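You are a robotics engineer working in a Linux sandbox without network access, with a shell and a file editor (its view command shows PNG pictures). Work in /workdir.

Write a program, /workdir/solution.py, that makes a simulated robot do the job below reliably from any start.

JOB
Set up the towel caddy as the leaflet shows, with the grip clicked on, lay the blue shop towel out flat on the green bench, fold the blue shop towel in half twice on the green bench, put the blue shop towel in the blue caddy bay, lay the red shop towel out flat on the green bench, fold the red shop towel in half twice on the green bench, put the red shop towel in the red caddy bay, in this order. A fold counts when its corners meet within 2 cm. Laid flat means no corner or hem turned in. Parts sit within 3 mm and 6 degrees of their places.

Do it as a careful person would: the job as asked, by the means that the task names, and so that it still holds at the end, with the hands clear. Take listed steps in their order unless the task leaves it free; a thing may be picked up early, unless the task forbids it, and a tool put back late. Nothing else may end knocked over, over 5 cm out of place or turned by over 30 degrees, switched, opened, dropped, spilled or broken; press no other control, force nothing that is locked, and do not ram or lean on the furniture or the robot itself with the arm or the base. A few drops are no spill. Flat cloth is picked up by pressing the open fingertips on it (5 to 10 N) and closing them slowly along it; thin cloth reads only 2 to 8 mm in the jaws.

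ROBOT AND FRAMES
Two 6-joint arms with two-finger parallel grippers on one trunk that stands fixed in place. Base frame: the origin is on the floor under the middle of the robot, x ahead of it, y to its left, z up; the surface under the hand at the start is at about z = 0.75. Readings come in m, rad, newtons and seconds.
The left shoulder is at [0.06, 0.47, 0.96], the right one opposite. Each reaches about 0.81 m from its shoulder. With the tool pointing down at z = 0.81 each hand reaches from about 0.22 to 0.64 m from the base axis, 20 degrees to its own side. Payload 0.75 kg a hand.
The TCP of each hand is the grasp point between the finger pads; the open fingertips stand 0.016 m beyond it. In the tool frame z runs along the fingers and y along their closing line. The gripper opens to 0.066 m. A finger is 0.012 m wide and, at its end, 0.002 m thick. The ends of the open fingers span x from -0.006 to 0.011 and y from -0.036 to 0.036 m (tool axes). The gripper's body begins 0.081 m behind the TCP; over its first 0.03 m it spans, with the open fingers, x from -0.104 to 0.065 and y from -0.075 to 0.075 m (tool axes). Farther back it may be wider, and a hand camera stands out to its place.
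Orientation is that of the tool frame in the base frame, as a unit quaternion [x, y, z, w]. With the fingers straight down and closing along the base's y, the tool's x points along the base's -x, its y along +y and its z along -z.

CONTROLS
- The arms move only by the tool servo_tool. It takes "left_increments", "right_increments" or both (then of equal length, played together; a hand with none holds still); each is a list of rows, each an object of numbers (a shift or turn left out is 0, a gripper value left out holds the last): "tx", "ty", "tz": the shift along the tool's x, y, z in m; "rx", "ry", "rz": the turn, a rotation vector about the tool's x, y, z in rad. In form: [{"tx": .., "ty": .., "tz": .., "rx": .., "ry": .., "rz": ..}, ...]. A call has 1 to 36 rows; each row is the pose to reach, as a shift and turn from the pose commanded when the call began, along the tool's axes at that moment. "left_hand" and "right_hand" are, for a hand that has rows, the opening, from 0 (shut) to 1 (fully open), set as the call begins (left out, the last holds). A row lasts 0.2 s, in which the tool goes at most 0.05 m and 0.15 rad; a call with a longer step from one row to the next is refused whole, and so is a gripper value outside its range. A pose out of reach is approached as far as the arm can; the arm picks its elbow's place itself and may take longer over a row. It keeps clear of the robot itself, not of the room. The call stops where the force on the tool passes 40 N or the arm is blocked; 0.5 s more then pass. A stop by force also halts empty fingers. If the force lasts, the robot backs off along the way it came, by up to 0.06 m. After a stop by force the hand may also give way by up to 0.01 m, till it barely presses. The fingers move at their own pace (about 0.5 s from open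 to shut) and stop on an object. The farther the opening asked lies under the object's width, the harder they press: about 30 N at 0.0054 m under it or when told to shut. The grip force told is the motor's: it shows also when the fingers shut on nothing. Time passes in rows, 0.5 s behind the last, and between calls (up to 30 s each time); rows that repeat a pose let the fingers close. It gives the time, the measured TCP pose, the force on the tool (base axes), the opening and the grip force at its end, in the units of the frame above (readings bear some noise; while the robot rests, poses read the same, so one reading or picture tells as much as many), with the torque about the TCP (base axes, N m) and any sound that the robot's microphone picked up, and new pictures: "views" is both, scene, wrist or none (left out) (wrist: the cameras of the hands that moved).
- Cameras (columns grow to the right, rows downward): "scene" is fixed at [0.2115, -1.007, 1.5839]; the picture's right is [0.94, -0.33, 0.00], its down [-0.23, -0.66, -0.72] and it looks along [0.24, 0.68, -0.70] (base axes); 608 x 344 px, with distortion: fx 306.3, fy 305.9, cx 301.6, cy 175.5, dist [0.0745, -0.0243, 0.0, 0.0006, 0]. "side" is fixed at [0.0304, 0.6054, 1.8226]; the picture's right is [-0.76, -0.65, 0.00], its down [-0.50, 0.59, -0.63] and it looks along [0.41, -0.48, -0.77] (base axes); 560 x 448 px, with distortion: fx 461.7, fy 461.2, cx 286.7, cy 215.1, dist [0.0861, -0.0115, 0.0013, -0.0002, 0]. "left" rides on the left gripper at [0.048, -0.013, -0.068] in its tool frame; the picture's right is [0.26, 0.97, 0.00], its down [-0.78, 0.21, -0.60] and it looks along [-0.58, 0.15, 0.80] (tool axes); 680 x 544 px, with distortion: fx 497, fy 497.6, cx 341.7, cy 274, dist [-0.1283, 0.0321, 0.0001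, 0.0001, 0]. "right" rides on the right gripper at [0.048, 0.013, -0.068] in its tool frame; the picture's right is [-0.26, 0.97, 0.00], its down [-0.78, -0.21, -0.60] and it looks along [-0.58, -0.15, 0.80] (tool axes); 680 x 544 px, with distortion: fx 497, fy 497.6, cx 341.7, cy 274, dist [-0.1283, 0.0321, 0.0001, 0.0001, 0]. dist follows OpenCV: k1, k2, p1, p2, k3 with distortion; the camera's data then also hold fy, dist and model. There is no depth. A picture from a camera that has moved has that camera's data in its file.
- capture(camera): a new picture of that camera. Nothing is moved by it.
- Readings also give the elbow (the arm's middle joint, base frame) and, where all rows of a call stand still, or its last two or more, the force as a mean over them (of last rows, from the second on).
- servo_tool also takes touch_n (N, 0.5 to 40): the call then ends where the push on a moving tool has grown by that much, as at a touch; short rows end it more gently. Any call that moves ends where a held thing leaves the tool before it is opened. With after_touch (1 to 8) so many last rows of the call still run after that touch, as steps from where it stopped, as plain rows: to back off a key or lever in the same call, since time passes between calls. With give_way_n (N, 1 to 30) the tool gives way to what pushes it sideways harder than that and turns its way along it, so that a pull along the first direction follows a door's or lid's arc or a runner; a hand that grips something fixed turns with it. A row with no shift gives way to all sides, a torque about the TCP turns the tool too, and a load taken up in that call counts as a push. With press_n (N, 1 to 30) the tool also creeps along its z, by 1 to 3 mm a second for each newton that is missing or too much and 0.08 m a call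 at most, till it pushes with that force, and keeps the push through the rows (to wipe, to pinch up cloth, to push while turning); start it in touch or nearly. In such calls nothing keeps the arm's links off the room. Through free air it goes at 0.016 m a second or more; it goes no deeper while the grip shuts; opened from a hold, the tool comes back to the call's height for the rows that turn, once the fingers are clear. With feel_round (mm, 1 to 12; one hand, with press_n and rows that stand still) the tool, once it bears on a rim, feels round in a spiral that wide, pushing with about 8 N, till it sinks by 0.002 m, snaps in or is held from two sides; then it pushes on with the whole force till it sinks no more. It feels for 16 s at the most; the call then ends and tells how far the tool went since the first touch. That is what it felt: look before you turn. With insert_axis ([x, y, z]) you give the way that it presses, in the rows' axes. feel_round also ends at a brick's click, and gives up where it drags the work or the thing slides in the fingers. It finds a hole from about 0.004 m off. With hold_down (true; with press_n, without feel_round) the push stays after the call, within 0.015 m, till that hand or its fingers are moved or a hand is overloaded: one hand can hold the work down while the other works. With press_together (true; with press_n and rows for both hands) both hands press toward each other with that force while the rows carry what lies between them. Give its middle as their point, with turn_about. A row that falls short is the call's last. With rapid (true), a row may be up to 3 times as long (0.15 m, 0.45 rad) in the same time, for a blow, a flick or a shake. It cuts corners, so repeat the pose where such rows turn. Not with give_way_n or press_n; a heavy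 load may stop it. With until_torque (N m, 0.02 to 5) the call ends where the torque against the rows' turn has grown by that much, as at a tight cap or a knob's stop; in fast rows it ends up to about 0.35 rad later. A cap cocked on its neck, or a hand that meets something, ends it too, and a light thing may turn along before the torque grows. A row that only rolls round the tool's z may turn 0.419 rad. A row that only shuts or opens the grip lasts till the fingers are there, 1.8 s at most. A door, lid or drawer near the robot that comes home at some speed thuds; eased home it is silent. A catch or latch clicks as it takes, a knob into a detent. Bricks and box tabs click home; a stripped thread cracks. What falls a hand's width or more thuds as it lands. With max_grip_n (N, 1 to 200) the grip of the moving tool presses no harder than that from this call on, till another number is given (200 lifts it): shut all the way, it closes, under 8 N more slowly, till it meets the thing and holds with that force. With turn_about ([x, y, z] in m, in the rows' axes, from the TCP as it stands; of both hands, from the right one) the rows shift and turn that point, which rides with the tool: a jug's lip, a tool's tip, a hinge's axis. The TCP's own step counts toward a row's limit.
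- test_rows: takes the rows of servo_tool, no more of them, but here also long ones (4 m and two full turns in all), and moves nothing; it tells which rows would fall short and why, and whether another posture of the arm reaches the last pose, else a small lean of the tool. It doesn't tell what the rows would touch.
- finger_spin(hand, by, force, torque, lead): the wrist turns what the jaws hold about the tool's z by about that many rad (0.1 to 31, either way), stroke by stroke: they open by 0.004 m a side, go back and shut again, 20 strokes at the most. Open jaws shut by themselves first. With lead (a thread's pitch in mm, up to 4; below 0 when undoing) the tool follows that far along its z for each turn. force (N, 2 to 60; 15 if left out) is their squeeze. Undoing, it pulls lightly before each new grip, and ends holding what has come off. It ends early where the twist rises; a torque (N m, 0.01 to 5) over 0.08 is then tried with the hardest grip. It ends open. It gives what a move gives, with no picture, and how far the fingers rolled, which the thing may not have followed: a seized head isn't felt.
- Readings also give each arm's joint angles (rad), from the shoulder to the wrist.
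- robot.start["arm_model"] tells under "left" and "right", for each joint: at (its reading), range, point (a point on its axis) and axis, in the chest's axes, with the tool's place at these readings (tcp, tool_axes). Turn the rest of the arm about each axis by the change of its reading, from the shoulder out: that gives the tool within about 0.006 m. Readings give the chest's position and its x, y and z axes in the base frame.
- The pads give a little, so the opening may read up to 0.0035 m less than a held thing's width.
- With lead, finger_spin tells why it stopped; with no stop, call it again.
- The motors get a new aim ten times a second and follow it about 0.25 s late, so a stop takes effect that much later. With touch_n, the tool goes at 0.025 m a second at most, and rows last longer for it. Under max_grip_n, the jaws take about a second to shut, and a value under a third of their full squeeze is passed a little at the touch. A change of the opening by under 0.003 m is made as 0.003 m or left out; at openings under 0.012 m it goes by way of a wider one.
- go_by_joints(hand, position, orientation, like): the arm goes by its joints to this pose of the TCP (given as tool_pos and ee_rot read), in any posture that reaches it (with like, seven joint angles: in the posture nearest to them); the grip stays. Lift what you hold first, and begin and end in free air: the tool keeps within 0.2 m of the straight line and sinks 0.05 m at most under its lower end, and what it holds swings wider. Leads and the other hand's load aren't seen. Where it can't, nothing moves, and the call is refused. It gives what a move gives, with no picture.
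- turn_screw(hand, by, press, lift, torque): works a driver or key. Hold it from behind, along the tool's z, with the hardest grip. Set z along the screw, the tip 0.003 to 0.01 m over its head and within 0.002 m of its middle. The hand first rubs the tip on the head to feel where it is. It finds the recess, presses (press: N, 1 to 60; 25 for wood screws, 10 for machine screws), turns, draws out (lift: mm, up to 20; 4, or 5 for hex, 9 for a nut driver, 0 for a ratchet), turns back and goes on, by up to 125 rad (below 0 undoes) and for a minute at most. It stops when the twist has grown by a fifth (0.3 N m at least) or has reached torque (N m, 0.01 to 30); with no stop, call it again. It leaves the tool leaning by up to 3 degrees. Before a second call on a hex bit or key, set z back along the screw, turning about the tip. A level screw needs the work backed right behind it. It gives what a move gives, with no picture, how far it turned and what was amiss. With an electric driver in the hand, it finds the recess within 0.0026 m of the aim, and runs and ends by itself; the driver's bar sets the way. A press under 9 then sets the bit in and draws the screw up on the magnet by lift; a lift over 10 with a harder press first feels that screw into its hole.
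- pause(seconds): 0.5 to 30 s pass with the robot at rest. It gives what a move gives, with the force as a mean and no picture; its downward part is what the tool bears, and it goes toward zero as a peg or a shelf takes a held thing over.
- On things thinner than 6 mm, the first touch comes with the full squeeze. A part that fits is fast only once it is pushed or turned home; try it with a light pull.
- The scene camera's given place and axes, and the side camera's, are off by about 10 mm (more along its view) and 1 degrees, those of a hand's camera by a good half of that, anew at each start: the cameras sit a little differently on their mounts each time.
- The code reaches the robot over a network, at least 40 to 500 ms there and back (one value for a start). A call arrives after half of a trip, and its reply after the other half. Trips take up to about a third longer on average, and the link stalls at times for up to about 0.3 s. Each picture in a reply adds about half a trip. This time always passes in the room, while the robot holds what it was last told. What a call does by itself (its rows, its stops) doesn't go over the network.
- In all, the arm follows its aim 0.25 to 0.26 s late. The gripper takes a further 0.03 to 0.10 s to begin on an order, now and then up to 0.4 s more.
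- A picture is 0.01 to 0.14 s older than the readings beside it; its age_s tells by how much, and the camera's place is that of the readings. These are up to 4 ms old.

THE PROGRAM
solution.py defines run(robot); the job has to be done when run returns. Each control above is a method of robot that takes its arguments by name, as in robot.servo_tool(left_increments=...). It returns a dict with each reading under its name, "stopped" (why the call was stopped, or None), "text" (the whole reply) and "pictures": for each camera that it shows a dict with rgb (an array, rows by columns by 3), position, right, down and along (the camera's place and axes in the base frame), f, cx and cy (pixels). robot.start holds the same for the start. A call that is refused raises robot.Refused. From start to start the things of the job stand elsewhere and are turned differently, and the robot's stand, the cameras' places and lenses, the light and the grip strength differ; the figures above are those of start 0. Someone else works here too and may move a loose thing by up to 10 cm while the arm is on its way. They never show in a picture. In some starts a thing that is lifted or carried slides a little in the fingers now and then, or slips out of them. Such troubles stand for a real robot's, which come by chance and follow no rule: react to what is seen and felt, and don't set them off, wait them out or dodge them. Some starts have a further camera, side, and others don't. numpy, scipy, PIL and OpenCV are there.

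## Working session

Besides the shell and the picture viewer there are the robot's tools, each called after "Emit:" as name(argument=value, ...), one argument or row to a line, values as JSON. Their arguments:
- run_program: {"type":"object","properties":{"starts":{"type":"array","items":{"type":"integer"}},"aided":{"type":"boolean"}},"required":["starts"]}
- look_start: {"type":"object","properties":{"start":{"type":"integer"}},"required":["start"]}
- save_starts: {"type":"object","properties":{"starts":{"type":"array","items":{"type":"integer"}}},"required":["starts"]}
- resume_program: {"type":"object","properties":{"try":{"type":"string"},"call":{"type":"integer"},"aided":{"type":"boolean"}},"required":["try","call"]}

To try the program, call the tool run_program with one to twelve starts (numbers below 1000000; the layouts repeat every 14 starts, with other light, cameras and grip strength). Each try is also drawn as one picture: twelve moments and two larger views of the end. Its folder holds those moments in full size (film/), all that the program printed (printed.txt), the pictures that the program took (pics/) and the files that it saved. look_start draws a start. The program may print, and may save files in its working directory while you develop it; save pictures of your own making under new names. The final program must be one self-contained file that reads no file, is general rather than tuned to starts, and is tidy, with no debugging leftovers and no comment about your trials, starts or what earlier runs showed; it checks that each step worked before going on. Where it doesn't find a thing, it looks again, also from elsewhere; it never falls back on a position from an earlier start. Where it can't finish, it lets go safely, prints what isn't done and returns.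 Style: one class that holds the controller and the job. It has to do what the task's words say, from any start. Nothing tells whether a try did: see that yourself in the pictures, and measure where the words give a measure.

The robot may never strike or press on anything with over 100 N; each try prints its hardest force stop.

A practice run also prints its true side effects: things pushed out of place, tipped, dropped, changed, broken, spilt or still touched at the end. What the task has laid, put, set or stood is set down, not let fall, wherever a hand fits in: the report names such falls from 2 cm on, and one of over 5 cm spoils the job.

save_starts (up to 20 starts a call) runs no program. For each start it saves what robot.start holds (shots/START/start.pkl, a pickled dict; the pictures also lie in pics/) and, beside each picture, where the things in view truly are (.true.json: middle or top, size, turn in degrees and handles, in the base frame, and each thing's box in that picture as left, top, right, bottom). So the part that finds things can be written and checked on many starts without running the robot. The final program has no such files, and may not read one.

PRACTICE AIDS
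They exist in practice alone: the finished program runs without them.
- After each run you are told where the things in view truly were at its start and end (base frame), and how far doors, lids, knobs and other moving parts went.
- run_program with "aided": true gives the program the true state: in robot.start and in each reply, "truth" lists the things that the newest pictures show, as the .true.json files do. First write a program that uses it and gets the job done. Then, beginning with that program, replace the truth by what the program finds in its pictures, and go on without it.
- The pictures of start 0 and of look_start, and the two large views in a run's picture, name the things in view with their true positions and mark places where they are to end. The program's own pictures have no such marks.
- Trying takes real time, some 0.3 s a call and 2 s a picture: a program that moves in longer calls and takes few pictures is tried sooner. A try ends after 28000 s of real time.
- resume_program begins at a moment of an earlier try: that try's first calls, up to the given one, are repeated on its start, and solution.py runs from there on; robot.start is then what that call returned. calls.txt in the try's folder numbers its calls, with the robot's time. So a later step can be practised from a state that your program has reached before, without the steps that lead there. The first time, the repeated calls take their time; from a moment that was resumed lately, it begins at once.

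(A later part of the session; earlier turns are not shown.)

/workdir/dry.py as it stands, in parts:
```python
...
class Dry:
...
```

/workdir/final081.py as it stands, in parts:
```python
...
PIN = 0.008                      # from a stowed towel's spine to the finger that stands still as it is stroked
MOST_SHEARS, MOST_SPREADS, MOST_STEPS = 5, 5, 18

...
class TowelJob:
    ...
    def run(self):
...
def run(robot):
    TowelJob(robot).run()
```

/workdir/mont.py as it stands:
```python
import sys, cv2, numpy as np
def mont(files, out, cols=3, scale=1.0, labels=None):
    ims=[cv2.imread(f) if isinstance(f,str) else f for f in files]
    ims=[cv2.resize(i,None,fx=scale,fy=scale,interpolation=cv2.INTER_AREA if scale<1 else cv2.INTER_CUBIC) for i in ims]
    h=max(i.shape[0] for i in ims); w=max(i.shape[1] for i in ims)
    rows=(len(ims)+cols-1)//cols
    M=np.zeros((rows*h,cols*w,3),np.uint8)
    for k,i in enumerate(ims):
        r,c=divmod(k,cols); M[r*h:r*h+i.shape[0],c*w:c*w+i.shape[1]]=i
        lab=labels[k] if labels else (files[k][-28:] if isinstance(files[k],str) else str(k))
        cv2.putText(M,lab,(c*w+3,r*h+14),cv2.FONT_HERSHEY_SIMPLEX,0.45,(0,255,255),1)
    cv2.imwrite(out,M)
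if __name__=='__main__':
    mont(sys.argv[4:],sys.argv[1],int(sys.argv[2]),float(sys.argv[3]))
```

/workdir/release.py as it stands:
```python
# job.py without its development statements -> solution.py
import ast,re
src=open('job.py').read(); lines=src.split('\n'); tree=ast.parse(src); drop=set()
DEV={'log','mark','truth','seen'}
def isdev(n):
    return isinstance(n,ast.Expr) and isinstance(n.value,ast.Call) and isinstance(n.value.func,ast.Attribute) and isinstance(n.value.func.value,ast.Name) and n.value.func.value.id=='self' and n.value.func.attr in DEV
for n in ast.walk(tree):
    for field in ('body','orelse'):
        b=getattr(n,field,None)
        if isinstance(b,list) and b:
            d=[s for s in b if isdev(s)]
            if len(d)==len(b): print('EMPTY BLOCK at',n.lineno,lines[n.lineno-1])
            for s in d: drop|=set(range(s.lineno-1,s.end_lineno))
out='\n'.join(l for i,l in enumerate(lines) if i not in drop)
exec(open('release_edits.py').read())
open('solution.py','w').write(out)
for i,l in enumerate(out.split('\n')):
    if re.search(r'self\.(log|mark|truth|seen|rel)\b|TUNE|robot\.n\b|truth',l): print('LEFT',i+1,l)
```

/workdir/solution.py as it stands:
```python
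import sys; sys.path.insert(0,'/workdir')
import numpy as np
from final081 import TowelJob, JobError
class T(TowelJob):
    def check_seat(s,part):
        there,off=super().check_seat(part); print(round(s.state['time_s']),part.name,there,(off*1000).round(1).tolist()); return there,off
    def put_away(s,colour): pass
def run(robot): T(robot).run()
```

Emit:
run_program(
  starts=[247,253,255,256],
  aided=false,
)

```text
start 247: the program ran to its end; ended at 243 s after 153 calls; force stops 0; side effects: none; picture: runs/081_start247/film.png
truly, at the start (base frame, m): towel caddy middle [0.417, -0.402, 0.772], turned -100.0 degrees; caddy divider middle [0.604, -0.435, 0.792], turned -100.0 degrees; blue name clip middle [0.281, -0.378, 0.776], turned -100.0 degrees; red name clip middle [0.375, -0.395, 0.776], turned -100.0 degrees; divider grip middle [0.466, -0.411, 0.769], turned -100.0 degrees; blue shop towel middle [0.297, 0.231, 0.768], its own corners [[0.32, 0.31, 0.751], [0.263, 0.245, 0.751], [0.245, 0.111, 0.751], [0.38, 0.222, 0.751]], 24% lying open; green bench top [0.52, -0.05, 0.75], turned -90.0 degrees; blue caddy bay top [0.318, -0.385, 0.756], turned -100.0 degrees; red shop towel middle [0.499, 0.257, 0.767], its own corners [[0.396, 0.22, 0.752], [0.456, 0.223, 0.751], [0.594, 0.3, 0.751], [0.478, 0.359, 0.751]], 28% lying open; red caddy bay top [0.509, -0.418, 0.756], turned -100.0 degrees
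truly, at the end (base frame, m): towel caddy middle [0.414, -0.403, 0.772], turned -100.0 degrees; caddy divider middle [0.414, -0.402, 0.792], turned -100.0 degrees; blue name clip middle [0.213, -0.368, 0.785], turned -100.0 degrees; red name clip middle [0.614, -0.436, 0.785], turned -100.0 degrees; divider grip middle [0.414, -0.402, 0.829], turned -100.0 degrees; blue shop towel middle [0.297, 0.231, 0.768], its own corners [[0.32, 0.31, 0.751], [0.263, 0.245, 0.751], [0.245, 0.111, 0.751], [0.38, 0.222, 0.751]], 24% lying open; green bench top [0.52, -0.05, 0.75], turned -90.0 degrees; blue caddy bay top [0.315, -0.386, 0.756], turned -100.0 degrees; red shop towel middle [0.499, 0.257, 0.767], its own corners [[0.396, 0.22, 0.752], [0.456, 0.223, 0.751], [0.594, 0.3, 0.751], [0.478, 0.359, 0.751]], 28% lying open; red caddy bay top [0.506, -0.419, 0.756], turned -100.0 degrees; mug middle [0.39, -0.77, 0.972], turned -120.0 degrees; mug middle [0.57, -0.75, 0.972], turned -160.0 degrees
99 divider True [0.6, 0.5, 0.1, 1.6, -9.5, 2.3]
140 grip True [0.6, 1.2, 0.6, -2.7, 0.1, 0.6]
191 red clip True [0.3, 0.6, 0.5, -5.2, -1.7, -2.0]
239 blue clip True [-0.2, 0.4, 0.9, 1.0, 0.2, -0.7]

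start 253: the program ran to its end; ended at 246 s after 152 calls; force stops 0; side effects: none; picture: runs/081_start253/film.png
truly, at the start (base frame, m): towel caddy middle [0.417, -0.382, 0.772], turned -82.0 degrees; caddy divider middle [0.605, -0.355, 0.792], turned -82.0 degrees; blue name clip middle [0.28, -0.401, 0.776], turned -82.0 degrees; red name clip middle [0.375, -0.388, 0.776], turned -82.0 degrees; divider grip middle [0.466, -0.375, 0.769], turned -82.0 degrees; blue shop towel middle [0.296, 0.231, 0.768], its own corners [[0.32, 0.31, 0.751], [0.263, 0.245, 0.751], [0.245, 0.111, 0.751], [0.38, 0.222, 0.751]], 24% lying open; green bench top [0.52, -0.05, 0.75], turned -90.0 degrees; blue caddy bay top [0.318, -0.396, 0.756], turned -82.0 degrees; red shop towel middle [0.499, 0.257, 0.767], its own corners [[0.396, 0.221, 0.752], [0.456, 0.223, 0.751], [0.594, 0.3, 0.751], [0.478, 0.359, 0.751]], 28% lying open; red caddy bay top [0.51, -0.369, 0.756], turned -82.0 degrees; towel caddy leaflet middle [0.759, -0.38, 0.883], turned -90.0 degrees; mug middle [0.39, -0.77, 0.972], turned -120.0 degrees; mug middle [0.57, -0.75, 0.972], turned -160.0 degrees
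truly, at the end (base frame, m): towel caddy middle [0.415, -0.382, 0.772], turned -82.0 degrees; caddy divider middle [0.415, -0.383, 0.792], turned -82.0 degrees; blue name clip middle [0.214, -0.411, 0.785], turned -82.0 degrees; red name clip middle [0.616, -0.355, 0.785], turned -82.0 degrees; divider grip middle [0.415, -0.383, 0.829], turned -82.0 degrees; blue shop towel middle [0.296, 0.231, 0.768], its own corners [[0.32, 0.31, 0.751], [0.263, 0.245, 0.751], [0.245, 0.111, 0.751], [0.38, 0.222, 0.751]], 24% lying open; green bench top [0.52, -0.05, 0.75], turned -90.0 degrees; blue caddy bay top [0.316, -0.396, 0.756], turned -82.0 degrees; red shop towel middle [0.499, 0.257, 0.767], its own corners [[0.396, 0.221, 0.752], [0.456, 0.223, 0.751], [0.594, 0.3, 0.751], [0.478, 0.359, 0.751]], 28% lying open; red caddy bay top [0.508, -0.369, 0.756], turned -82.0 degrees; mug middle [0.39, -0.77, 0.972], turned -120.0 degrees; mug middle [0.57, -0.75, 0.972], turned -160.0 degrees
101 divider True [0.5, -1.0, 0.3, -6.7, -7.3, -8.7]
142 grip True [0.5, -0.5, 0.7, -1.8, -0.0, 1.9]
192 red clip True [0.4, -1.2, 0.0, -8.1, -0.6, -2.6]
242 blue clip True [-0.2, -0.5, 0.3, 5.8, 1.2, -1.5]

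start 255: the program ran to its end; ended at 221 s after 153 calls; force stops 0; side effects: none; picture: runs/081_start255/film.png
truly, at the start (base frame, m): towel caddy middle [0.408, -0.375, 0.772], turned -91.0 degrees; caddy divider middle [0.598, -0.376, 0.792], turned -91.0 degrees; blue name clip middle [0.27, -0.373, 0.776], turned -91.0 degrees; red name clip middle [0.366, -0.374, 0.776], turned -91.0 degrees; divider grip middle [0.458, -0.375, 0.769], turned -91.0 degrees; blue shop towel middle [0.297, 0.231, 0.768], its own corners [[0.32, 0.31, 0.751], [0.263, 0.245, 0.751], [0.245, 0.111, 0.751], [0.38, 0.222, 0.751]], 24% lying open; green bench top [0.52, -0.05, 0.75], turned -90.0 degrees; blue caddy bay top [0.308, -0.374, 0.756], turned -91.0 degrees; red shop towel middle [0.499, 0.257, 0.767], its own corners [[0.396, 0.22, 0.752], [0.456, 0.223, 0.751], [0.594, 0.3, 0.751], [0.478, 0.359, 0.751]], 28% lying open; red caddy bay top [0.502, -0.376, 0.756], turned -91.0 degrees
truly, at the end (base frame, m): towel caddy middle [0.404, -0.375, 0.772], turned -91.0 degrees; caddy divider middle [0.405, -0.376, 0.792], turned -91.0 degrees; blue name clip middle [0.202, -0.373, 0.785], turned -91.0 degrees; red name clip middle [0.607, -0.379, 0.785], turned -90.0 degrees; divider grip middle [0.405, -0.376, 0.829], turned -91.0 degrees; blue shop towel middle [0.297, 0.231, 0.768], its own corners [[0.32, 0.31, 0.751], [0.263, 0.245, 0.751], [0.245, 0.111, 0.751], [0.38, 0.222, 0.751]], 24% lying open; green bench top [0.52, -0.05, 0.75], turned -90.0 degrees; blue caddy bay top [0.304, -0.374, 0.756], turned -91.0 degrees; red shop towel middle [0.499, 0.257, 0.767], its own corners [[0.396, 0.22, 0.752], [0.456, 0.223, 0.751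], [0.594, 0.3, 0.751], [0.478, 0.359, 0.751]], 28% lying open; red caddy bay top [0.498, -0.376, 0.756], turned -91.0 degrees; mug middle [0.39, -0.77, 0.972], turned -120.0 degrees; mug middle [0.57, -0.75, 0.972], turned -160.0 degrees
91 divider True [0.4, -0.9, -0.2, -8.1, -9.7, -3.2]
128 grip True [0.6, 0.1, 0.5, -1.0, -0.0, 2.3]
172 red clip True [0.4, -1.3, 0.1, -7.6, -1.0, -2.1]
217 blue clip True [0.0, 1.2, -0.0, 2.8, -2.3, -0.8]

start 256: the program ran to its end; ended at 243 s after 152 calls; force stops 0; side effects: none; picture: runs/081_start256/film.png
truly, at the start (base frame, m): towel caddy middle [0.429, -0.403, 0.772], turned -94.0 degrees; caddy divider middle [0.618, -0.418, 0.792], turned -94.0 degrees; blue name clip middle [0.291, -0.393, 0.776], turned -94.0 degrees; red name clip middle [0.387, -0.4, 0.776], turned -94.0 degrees; divider grip middle [0.479, -0.407, 0.769], turned -94.0 degrees; blue shop towel middle [0.297, 0.231, 0.768], its own corners [[0.32, 0.31, 0.751], [0.263, 0.245, 0.751], [0.245, 0.111, 0.751], [0.38, 0.222, 0.751]], 24% lying open; green bench top [0.52, -0.05, 0.75], turned -90.0 degrees; blue caddy bay top [0.329, -0.396, 0.756], turned -94.0 degrees; red shop towel middle [0.499, 0.257, 0.767], its own corners [[0.396, 0.22, 0.752], [0.456, 0.223, 0.751], [0.594, 0.3, 0.751], [0.478, 0.359, 0.751]], 28% lying open; red caddy bay top [0.522, -0.411, 0.756], turned -94.0 degrees
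truly, at the end (base frame, m): towel caddy middle [0.425, -0.405, 0.772], turned -94.0 degrees; caddy divider middle [0.426, -0.404, 0.792], turned -94.0 degrees; blue name clip middle [0.223, -0.39, 0.785], turned -94.0 degrees; red name clip middle [0.628, -0.42, 0.785], turned -94.0 degrees; divider grip middle [0.426, -0.404, 0.829], turned -94.0 degrees; blue shop towel middle [0.297, 0.231, 0.768], its own corners [[0.32, 0.31, 0.751], [0.263, 0.245, 0.751], [0.245, 0.111, 0.751], [0.38, 0.222, 0.751]], 24% lying open; green bench top [0.52, -0.05, 0.75], turned -90.0 degrees; blue caddy bay top [0.325, -0.397, 0.756], turned -94.0 degrees; red shop towel middle [0.499, 0.257, 0.767], its own corners [[0.396, 0.22, 0.752], [0.456, 0.223, 0.751], [0.594, 0.3, 0.751], [0.478, 0.359, 0.751]], 28% lying open; red caddy bay top [0.519, -0.412, 0.756], turned -94.0 degrees; mug middle [0.39, -0.77, 0.972], turned -120.0 degrees; mug middle [0.57, -0.75, 0.972], turned -160.0 degrees
100 divider True [0.3, -0.6, -0.4, -4.1, -8.1, -4.6]
140 grip True [0.5, 0.2, 0.9, 1.6, -0.3, 1.4]
190 red clip True [0.5, -0.9, 0.7, -5.4, -1.0, -2.2]
239 blue clip True [-0.0, 0.6, 0.3, 13.7, -2.6, -1.6]
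```

```bash
cd /workdir && cp final081.py solution.py && python3 -m py_compile solution.py && for s in 248 249 250 251 252 254; do grep -v "s \(servo_tool\|capture\|go_by_joints\)$" runs/080_start$s/calls.txt | head -3; done; python3 - <<'E'
import numpy as np,itertools
C={245:([[267,-315,758],[272,-315,760],[254,-329,763],[269,-316,757]],[[466,-323,758],[456,-340,758],[459,-340,772],[465,-327,757]]),
248:([[297,-281,757],[285,-278,772],[280,-284,772],[293,-281,764]],[[454,-322,758],[460,-322,760],[458,-328,773],[456,-325,757]]),
249:([[233,-313,758],[235,-314,760],[238,-313,762],[233,-315,757]],[[415,-315,758],[418,-313,760],[415,-326,774],[418,-305,758]]),
250:([[245,-296,757],[241,-297,758],[237,-302,766],[245,-301,757]],[[446,-312,757],[442,-314,772],[432,-330,770],[442,-316,757]]),
251:([[233,-282,758],[237,-277,759],[238,-274,764],[244,-281,757]],[[441,-288,758],[434,-298,759],[430,-305,771],[442,-288,757]]),
252:([[242,-316,759],[244,-314,760],[246,-308,766],[244,-306,759]],[[445,-292,758],[449,-291,759],[439,-304,768],[447,-291,757]]),
254:([[274,-277,758],[278,-277,760],[274,-281,767],[278,-277,757]],[[461,-323,758],[469,-324,760],[464,-329,770],[461,-326,757]])}
for k,v in C.items(): print(k,[round(max(np.linalg.norm(np.subtract(a,b)) for a in c for b in c),1) for c in v])
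E
```

```text
245 [np.float64(23.0), np.float64(23.1)]
248 [np.float64(22.9), np.float64(16.6)]
249 [np.float64(7.3), np.float64(26.6)]
250 [np.float64(13.5), np.float64(26.2)]
251 [np.float64(11.6), np.float64(25.1)]
252 [np.float64(11.4), np.float64(18.8)]
254 [np.float64(11.5), np.float64(13.7)]
```

View /workdir/runs/080_start246/film.png

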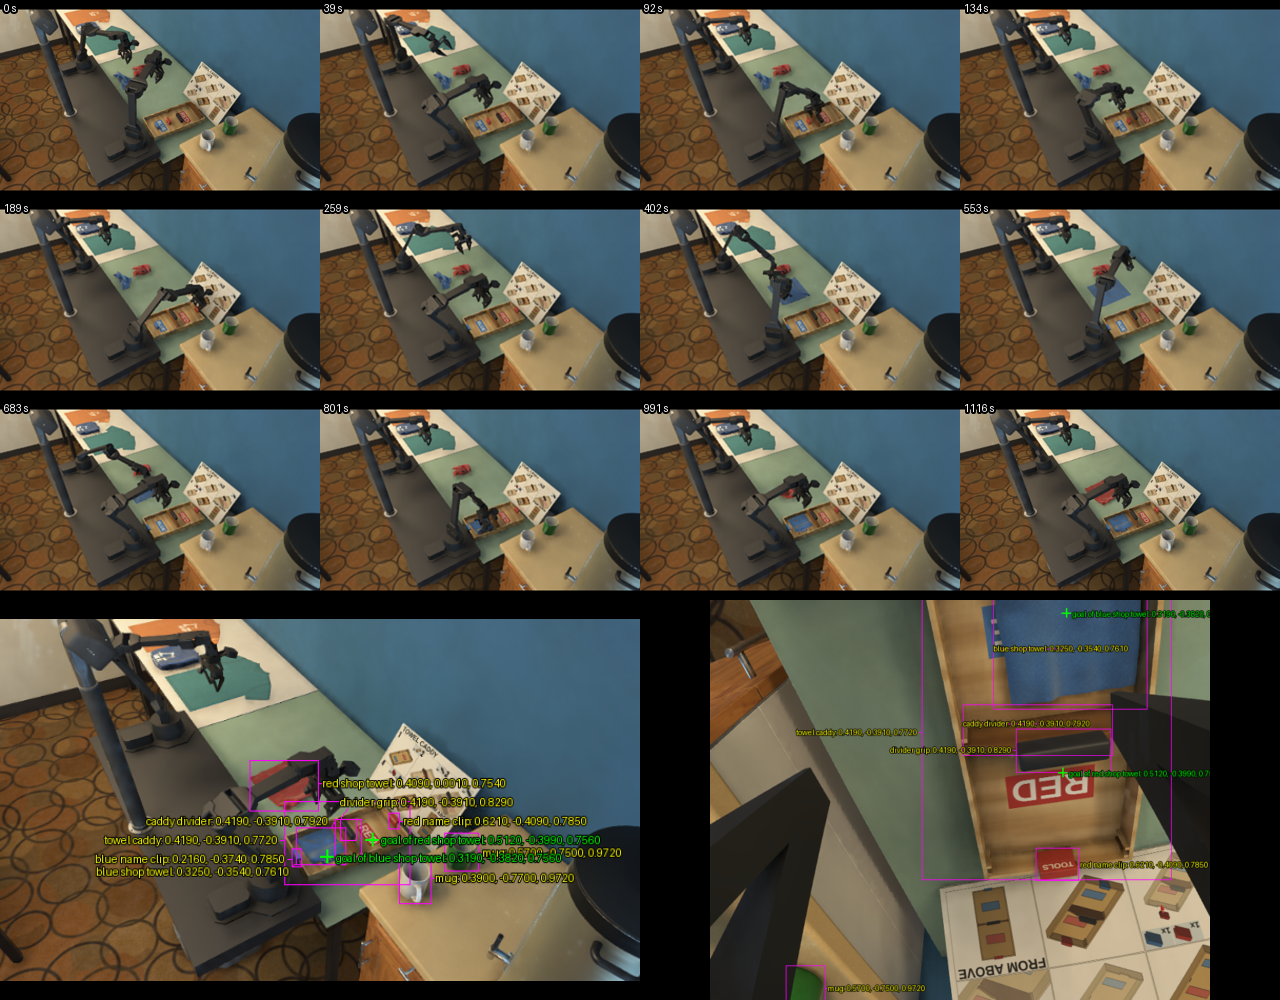

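View /workdir/runs/080_start252/film.png

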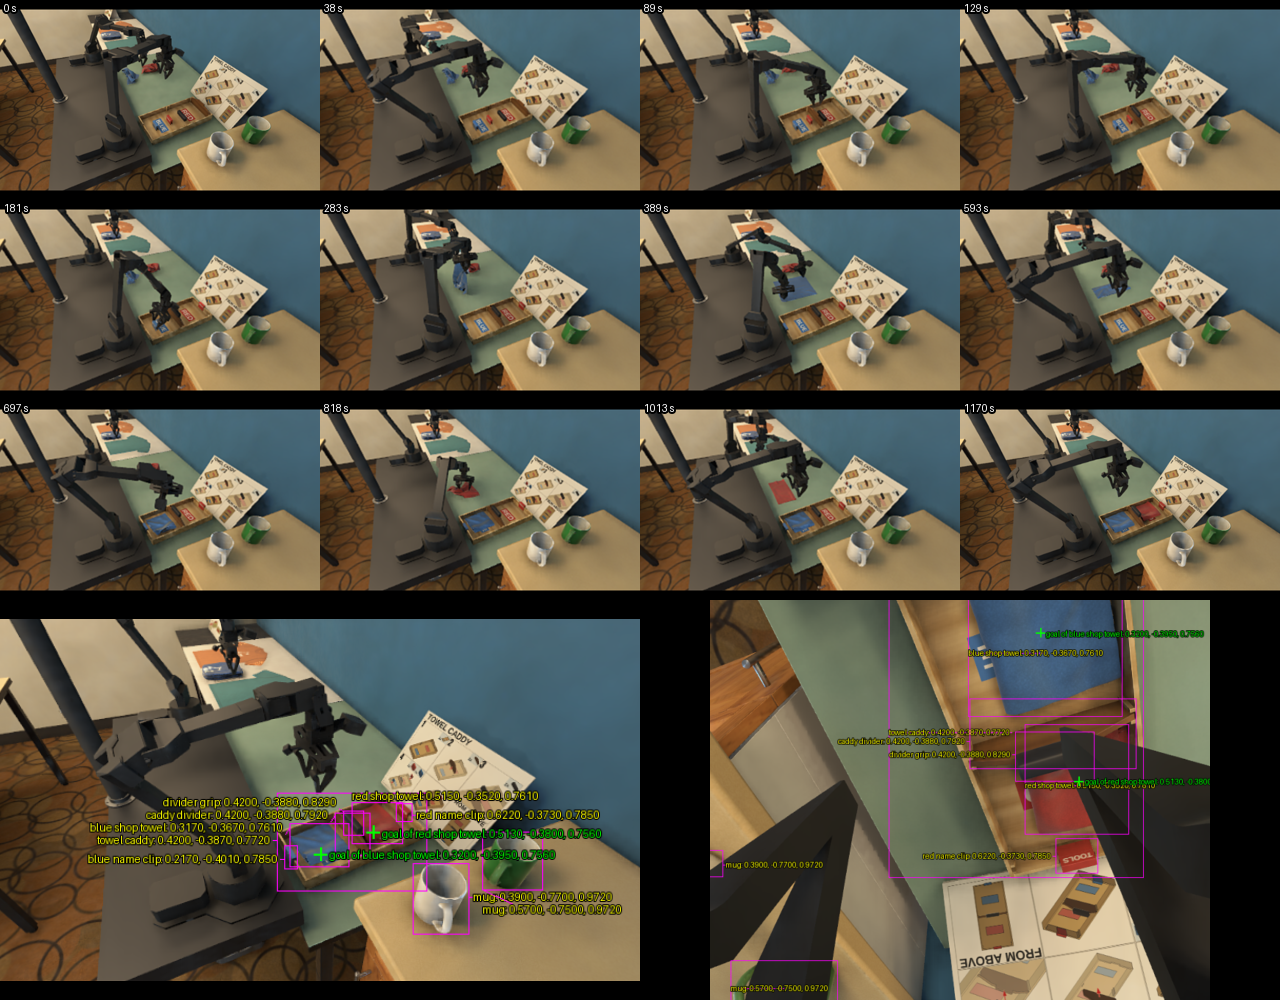

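```bash
cd /workdir && cat > t61.py <<'E'
from dev import *
def triples(st):
    fs=sorted(glob.glob(f'runs/080_start{st}/pics/*_*t.png'),key=lambda f:int(f.split('/')[-1].split('_')[0]))
    h=[f.split('_')[-1][0] for f in fs]
    return [fs[i:i+3] for i in range(20,len(fs)-2) if h[i:i+3]==['r','l','l'] and (i+3>=len(fs) or True)]
def tile(f,w=230):
    im=cv2.resize(cv2.imread(f),(w,int(w*.8)),interpolation=cv2.INTER_AREA); cv2.putText(im,f.split('start')[1].replace('/pics/',' ').split('_')[0],(3,14),0,.5,(0,255,255),1); return im
for name,sts in (('m_a.png',(252,254)),('m_b.png',(246,))):
    ims=[tile(t[0]) for st in sts for t in triples(st)]
    while len(ims)%8: ims.append(ims[0]*0)
    cv2.imwrite(name,np.vstack([np.hstack(ims[i:i+8]) for i in range(0,len(ims),8)]))
E
python3 t61.py
```

```text
(no output)
```

View /workdir/m_a.png

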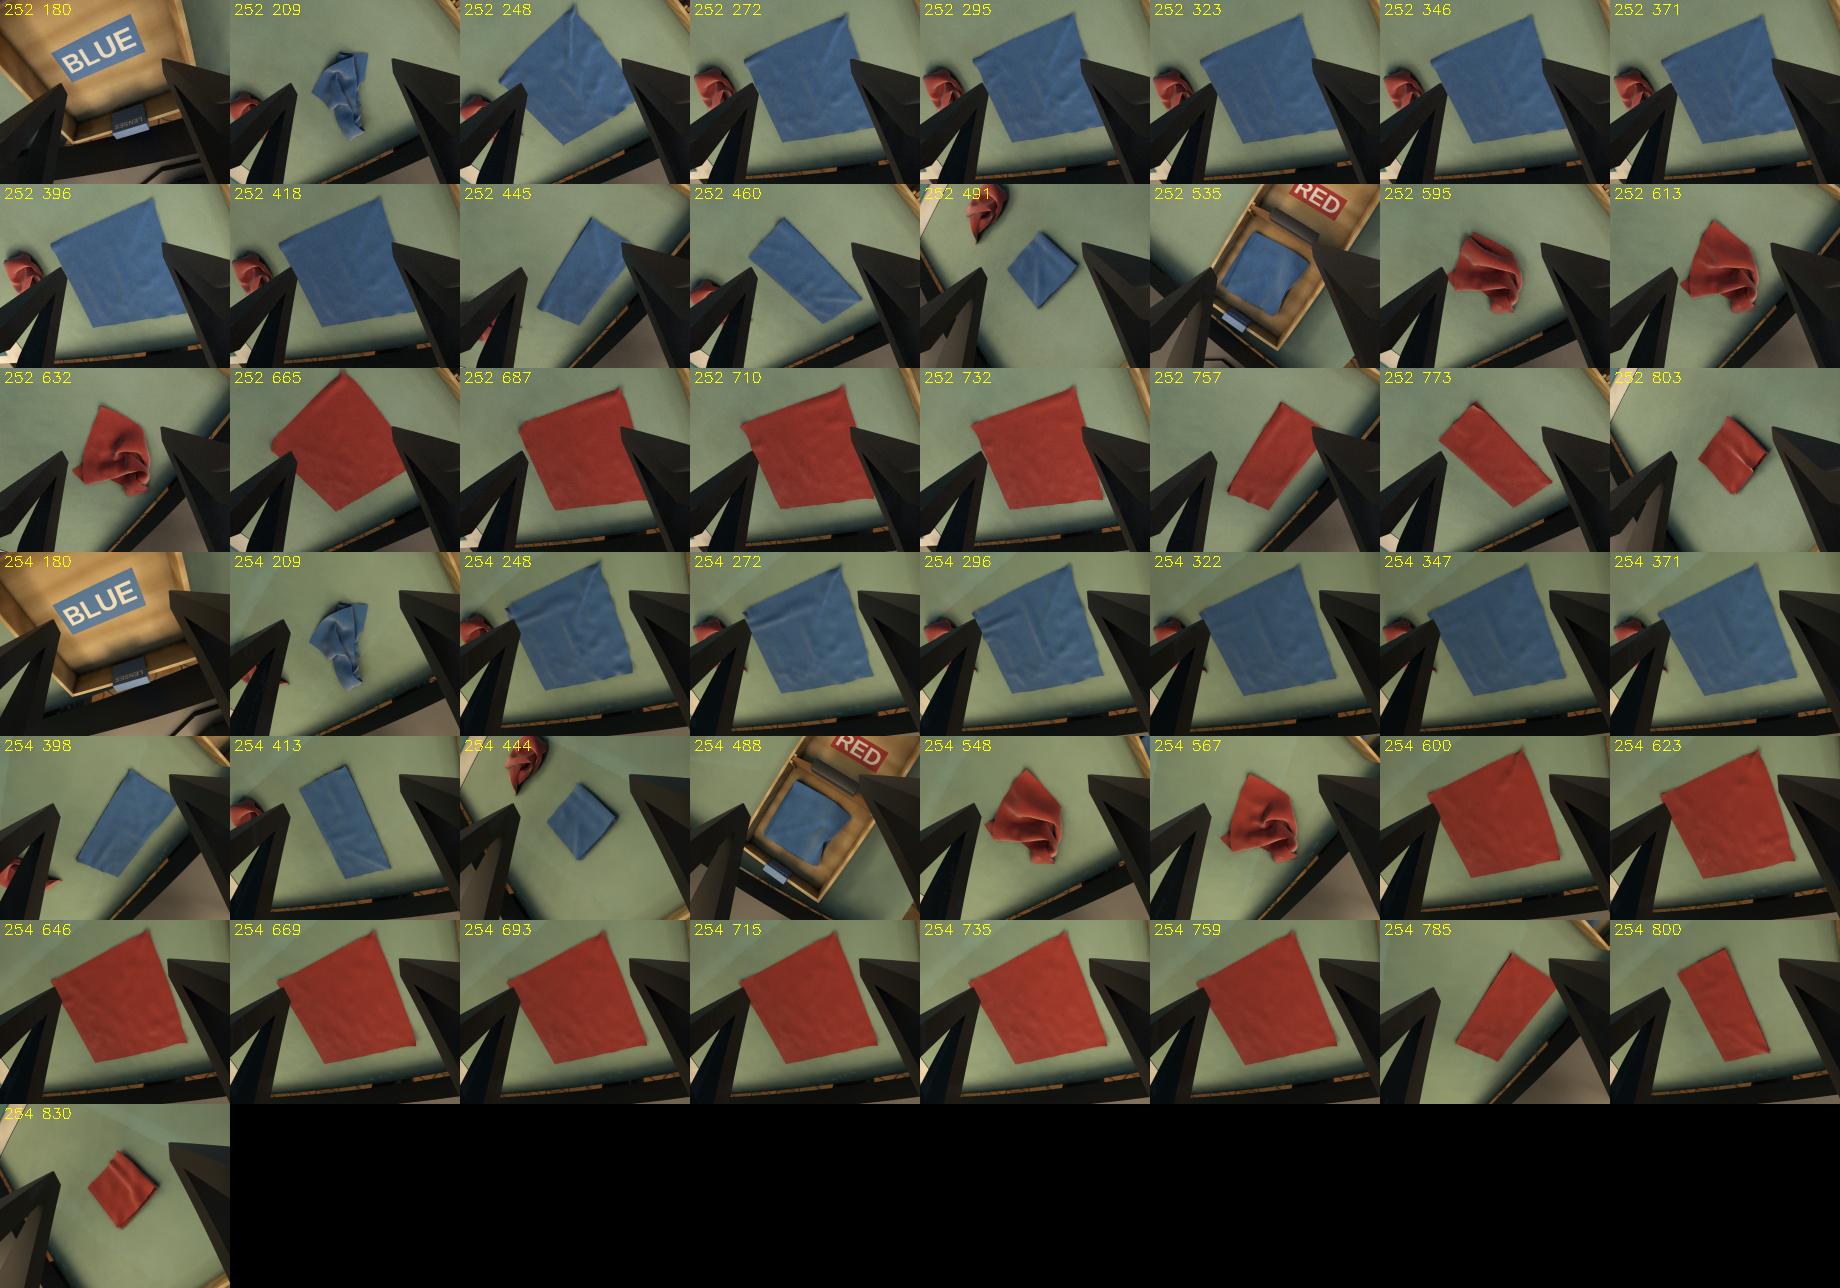

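View /workdir/m_b.png

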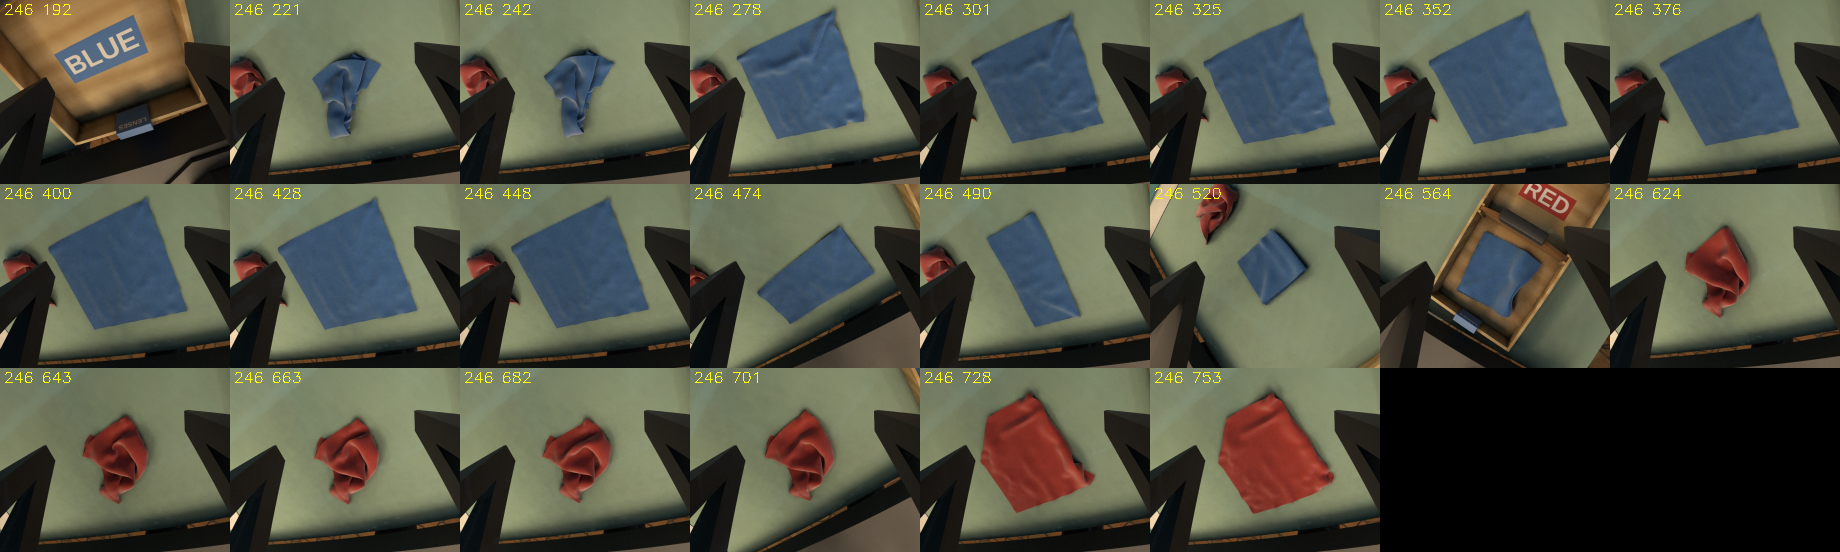

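```bash
cd /workdir && sed -i 's/^MOST_SHEARS, MOST_SPREADS, MOST_STEPS = 5, 5, 18$/MOST_SHEARS, MOST_SPREADS, MOST_STEPS = 5, 10, 28/' src/p0_head.py && python3 build.py && python3 release.py && python3 -m py_compile solution.py && python3 unused.py && diff final081.py solution.py; grep -n "open(\|import \|pickle\|imwrite\|truth" solution.py; python3 - <<'E'
import sys,os; sys.path.insert(0,'/workdir')
src=open('/workdir/dry.py').read().split("shutil.rmtree")[0]; exec(src)
import solution
os.chdir('/tmp/dry3'); solution.run(Dry()); print('returned')
E
cd /workdir; tail -22 solution.py
```

```text
uncalled __init__
unused top set()
undefined set()
self undefined set() self unused {'__init__', 'run'}
classes ['JobError', 'TowelJob'] longest line 130
88c88
< MOST_SHEARS, MOST_SPREADS, MOST_STEPS = 5, 5, 18
---
> MOST_SHEARS, MOST_SPREADS, MOST_STEPS = 5, 10, 28
7:import itertools
8:from types import SimpleNamespace
10:import cv2
11:import numpy as np
12:from scipy import ndimage
13:from scipy.optimize import least_squares
14:from scipy.spatial.transform import Rotation
Stopped: the hands could not be calibrated. Not done: find the caddy, set up the caddy, put away the blue towel, put away the red towel.
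returned
                self.move({hand: blend(starts[hand], goal, share) for hand, goal in goals.items()}, 0.1)
                return
            except self.troubles:
                continue

    # ------------------------------------------------------------------------- job

    def run(self):
        steps = [("find the caddy", self.calibrate), ("set up the caddy", self.set_up_caddy),
                 ("put away the blue towel", lambda: self.put_away("blue")),
                 ("put away the red towel", lambda: self.put_away("red"))]
        try:
            while steps:
                steps[0][1]()
                steps.pop(0)
        except self.troubles as trouble:
            print(f"Stopped: {trouble}. Not done: {', '.join(name for name, _ in steps)}.")
        self.withdraw()


def run(robot):
    TowelJob(robot).run()
```

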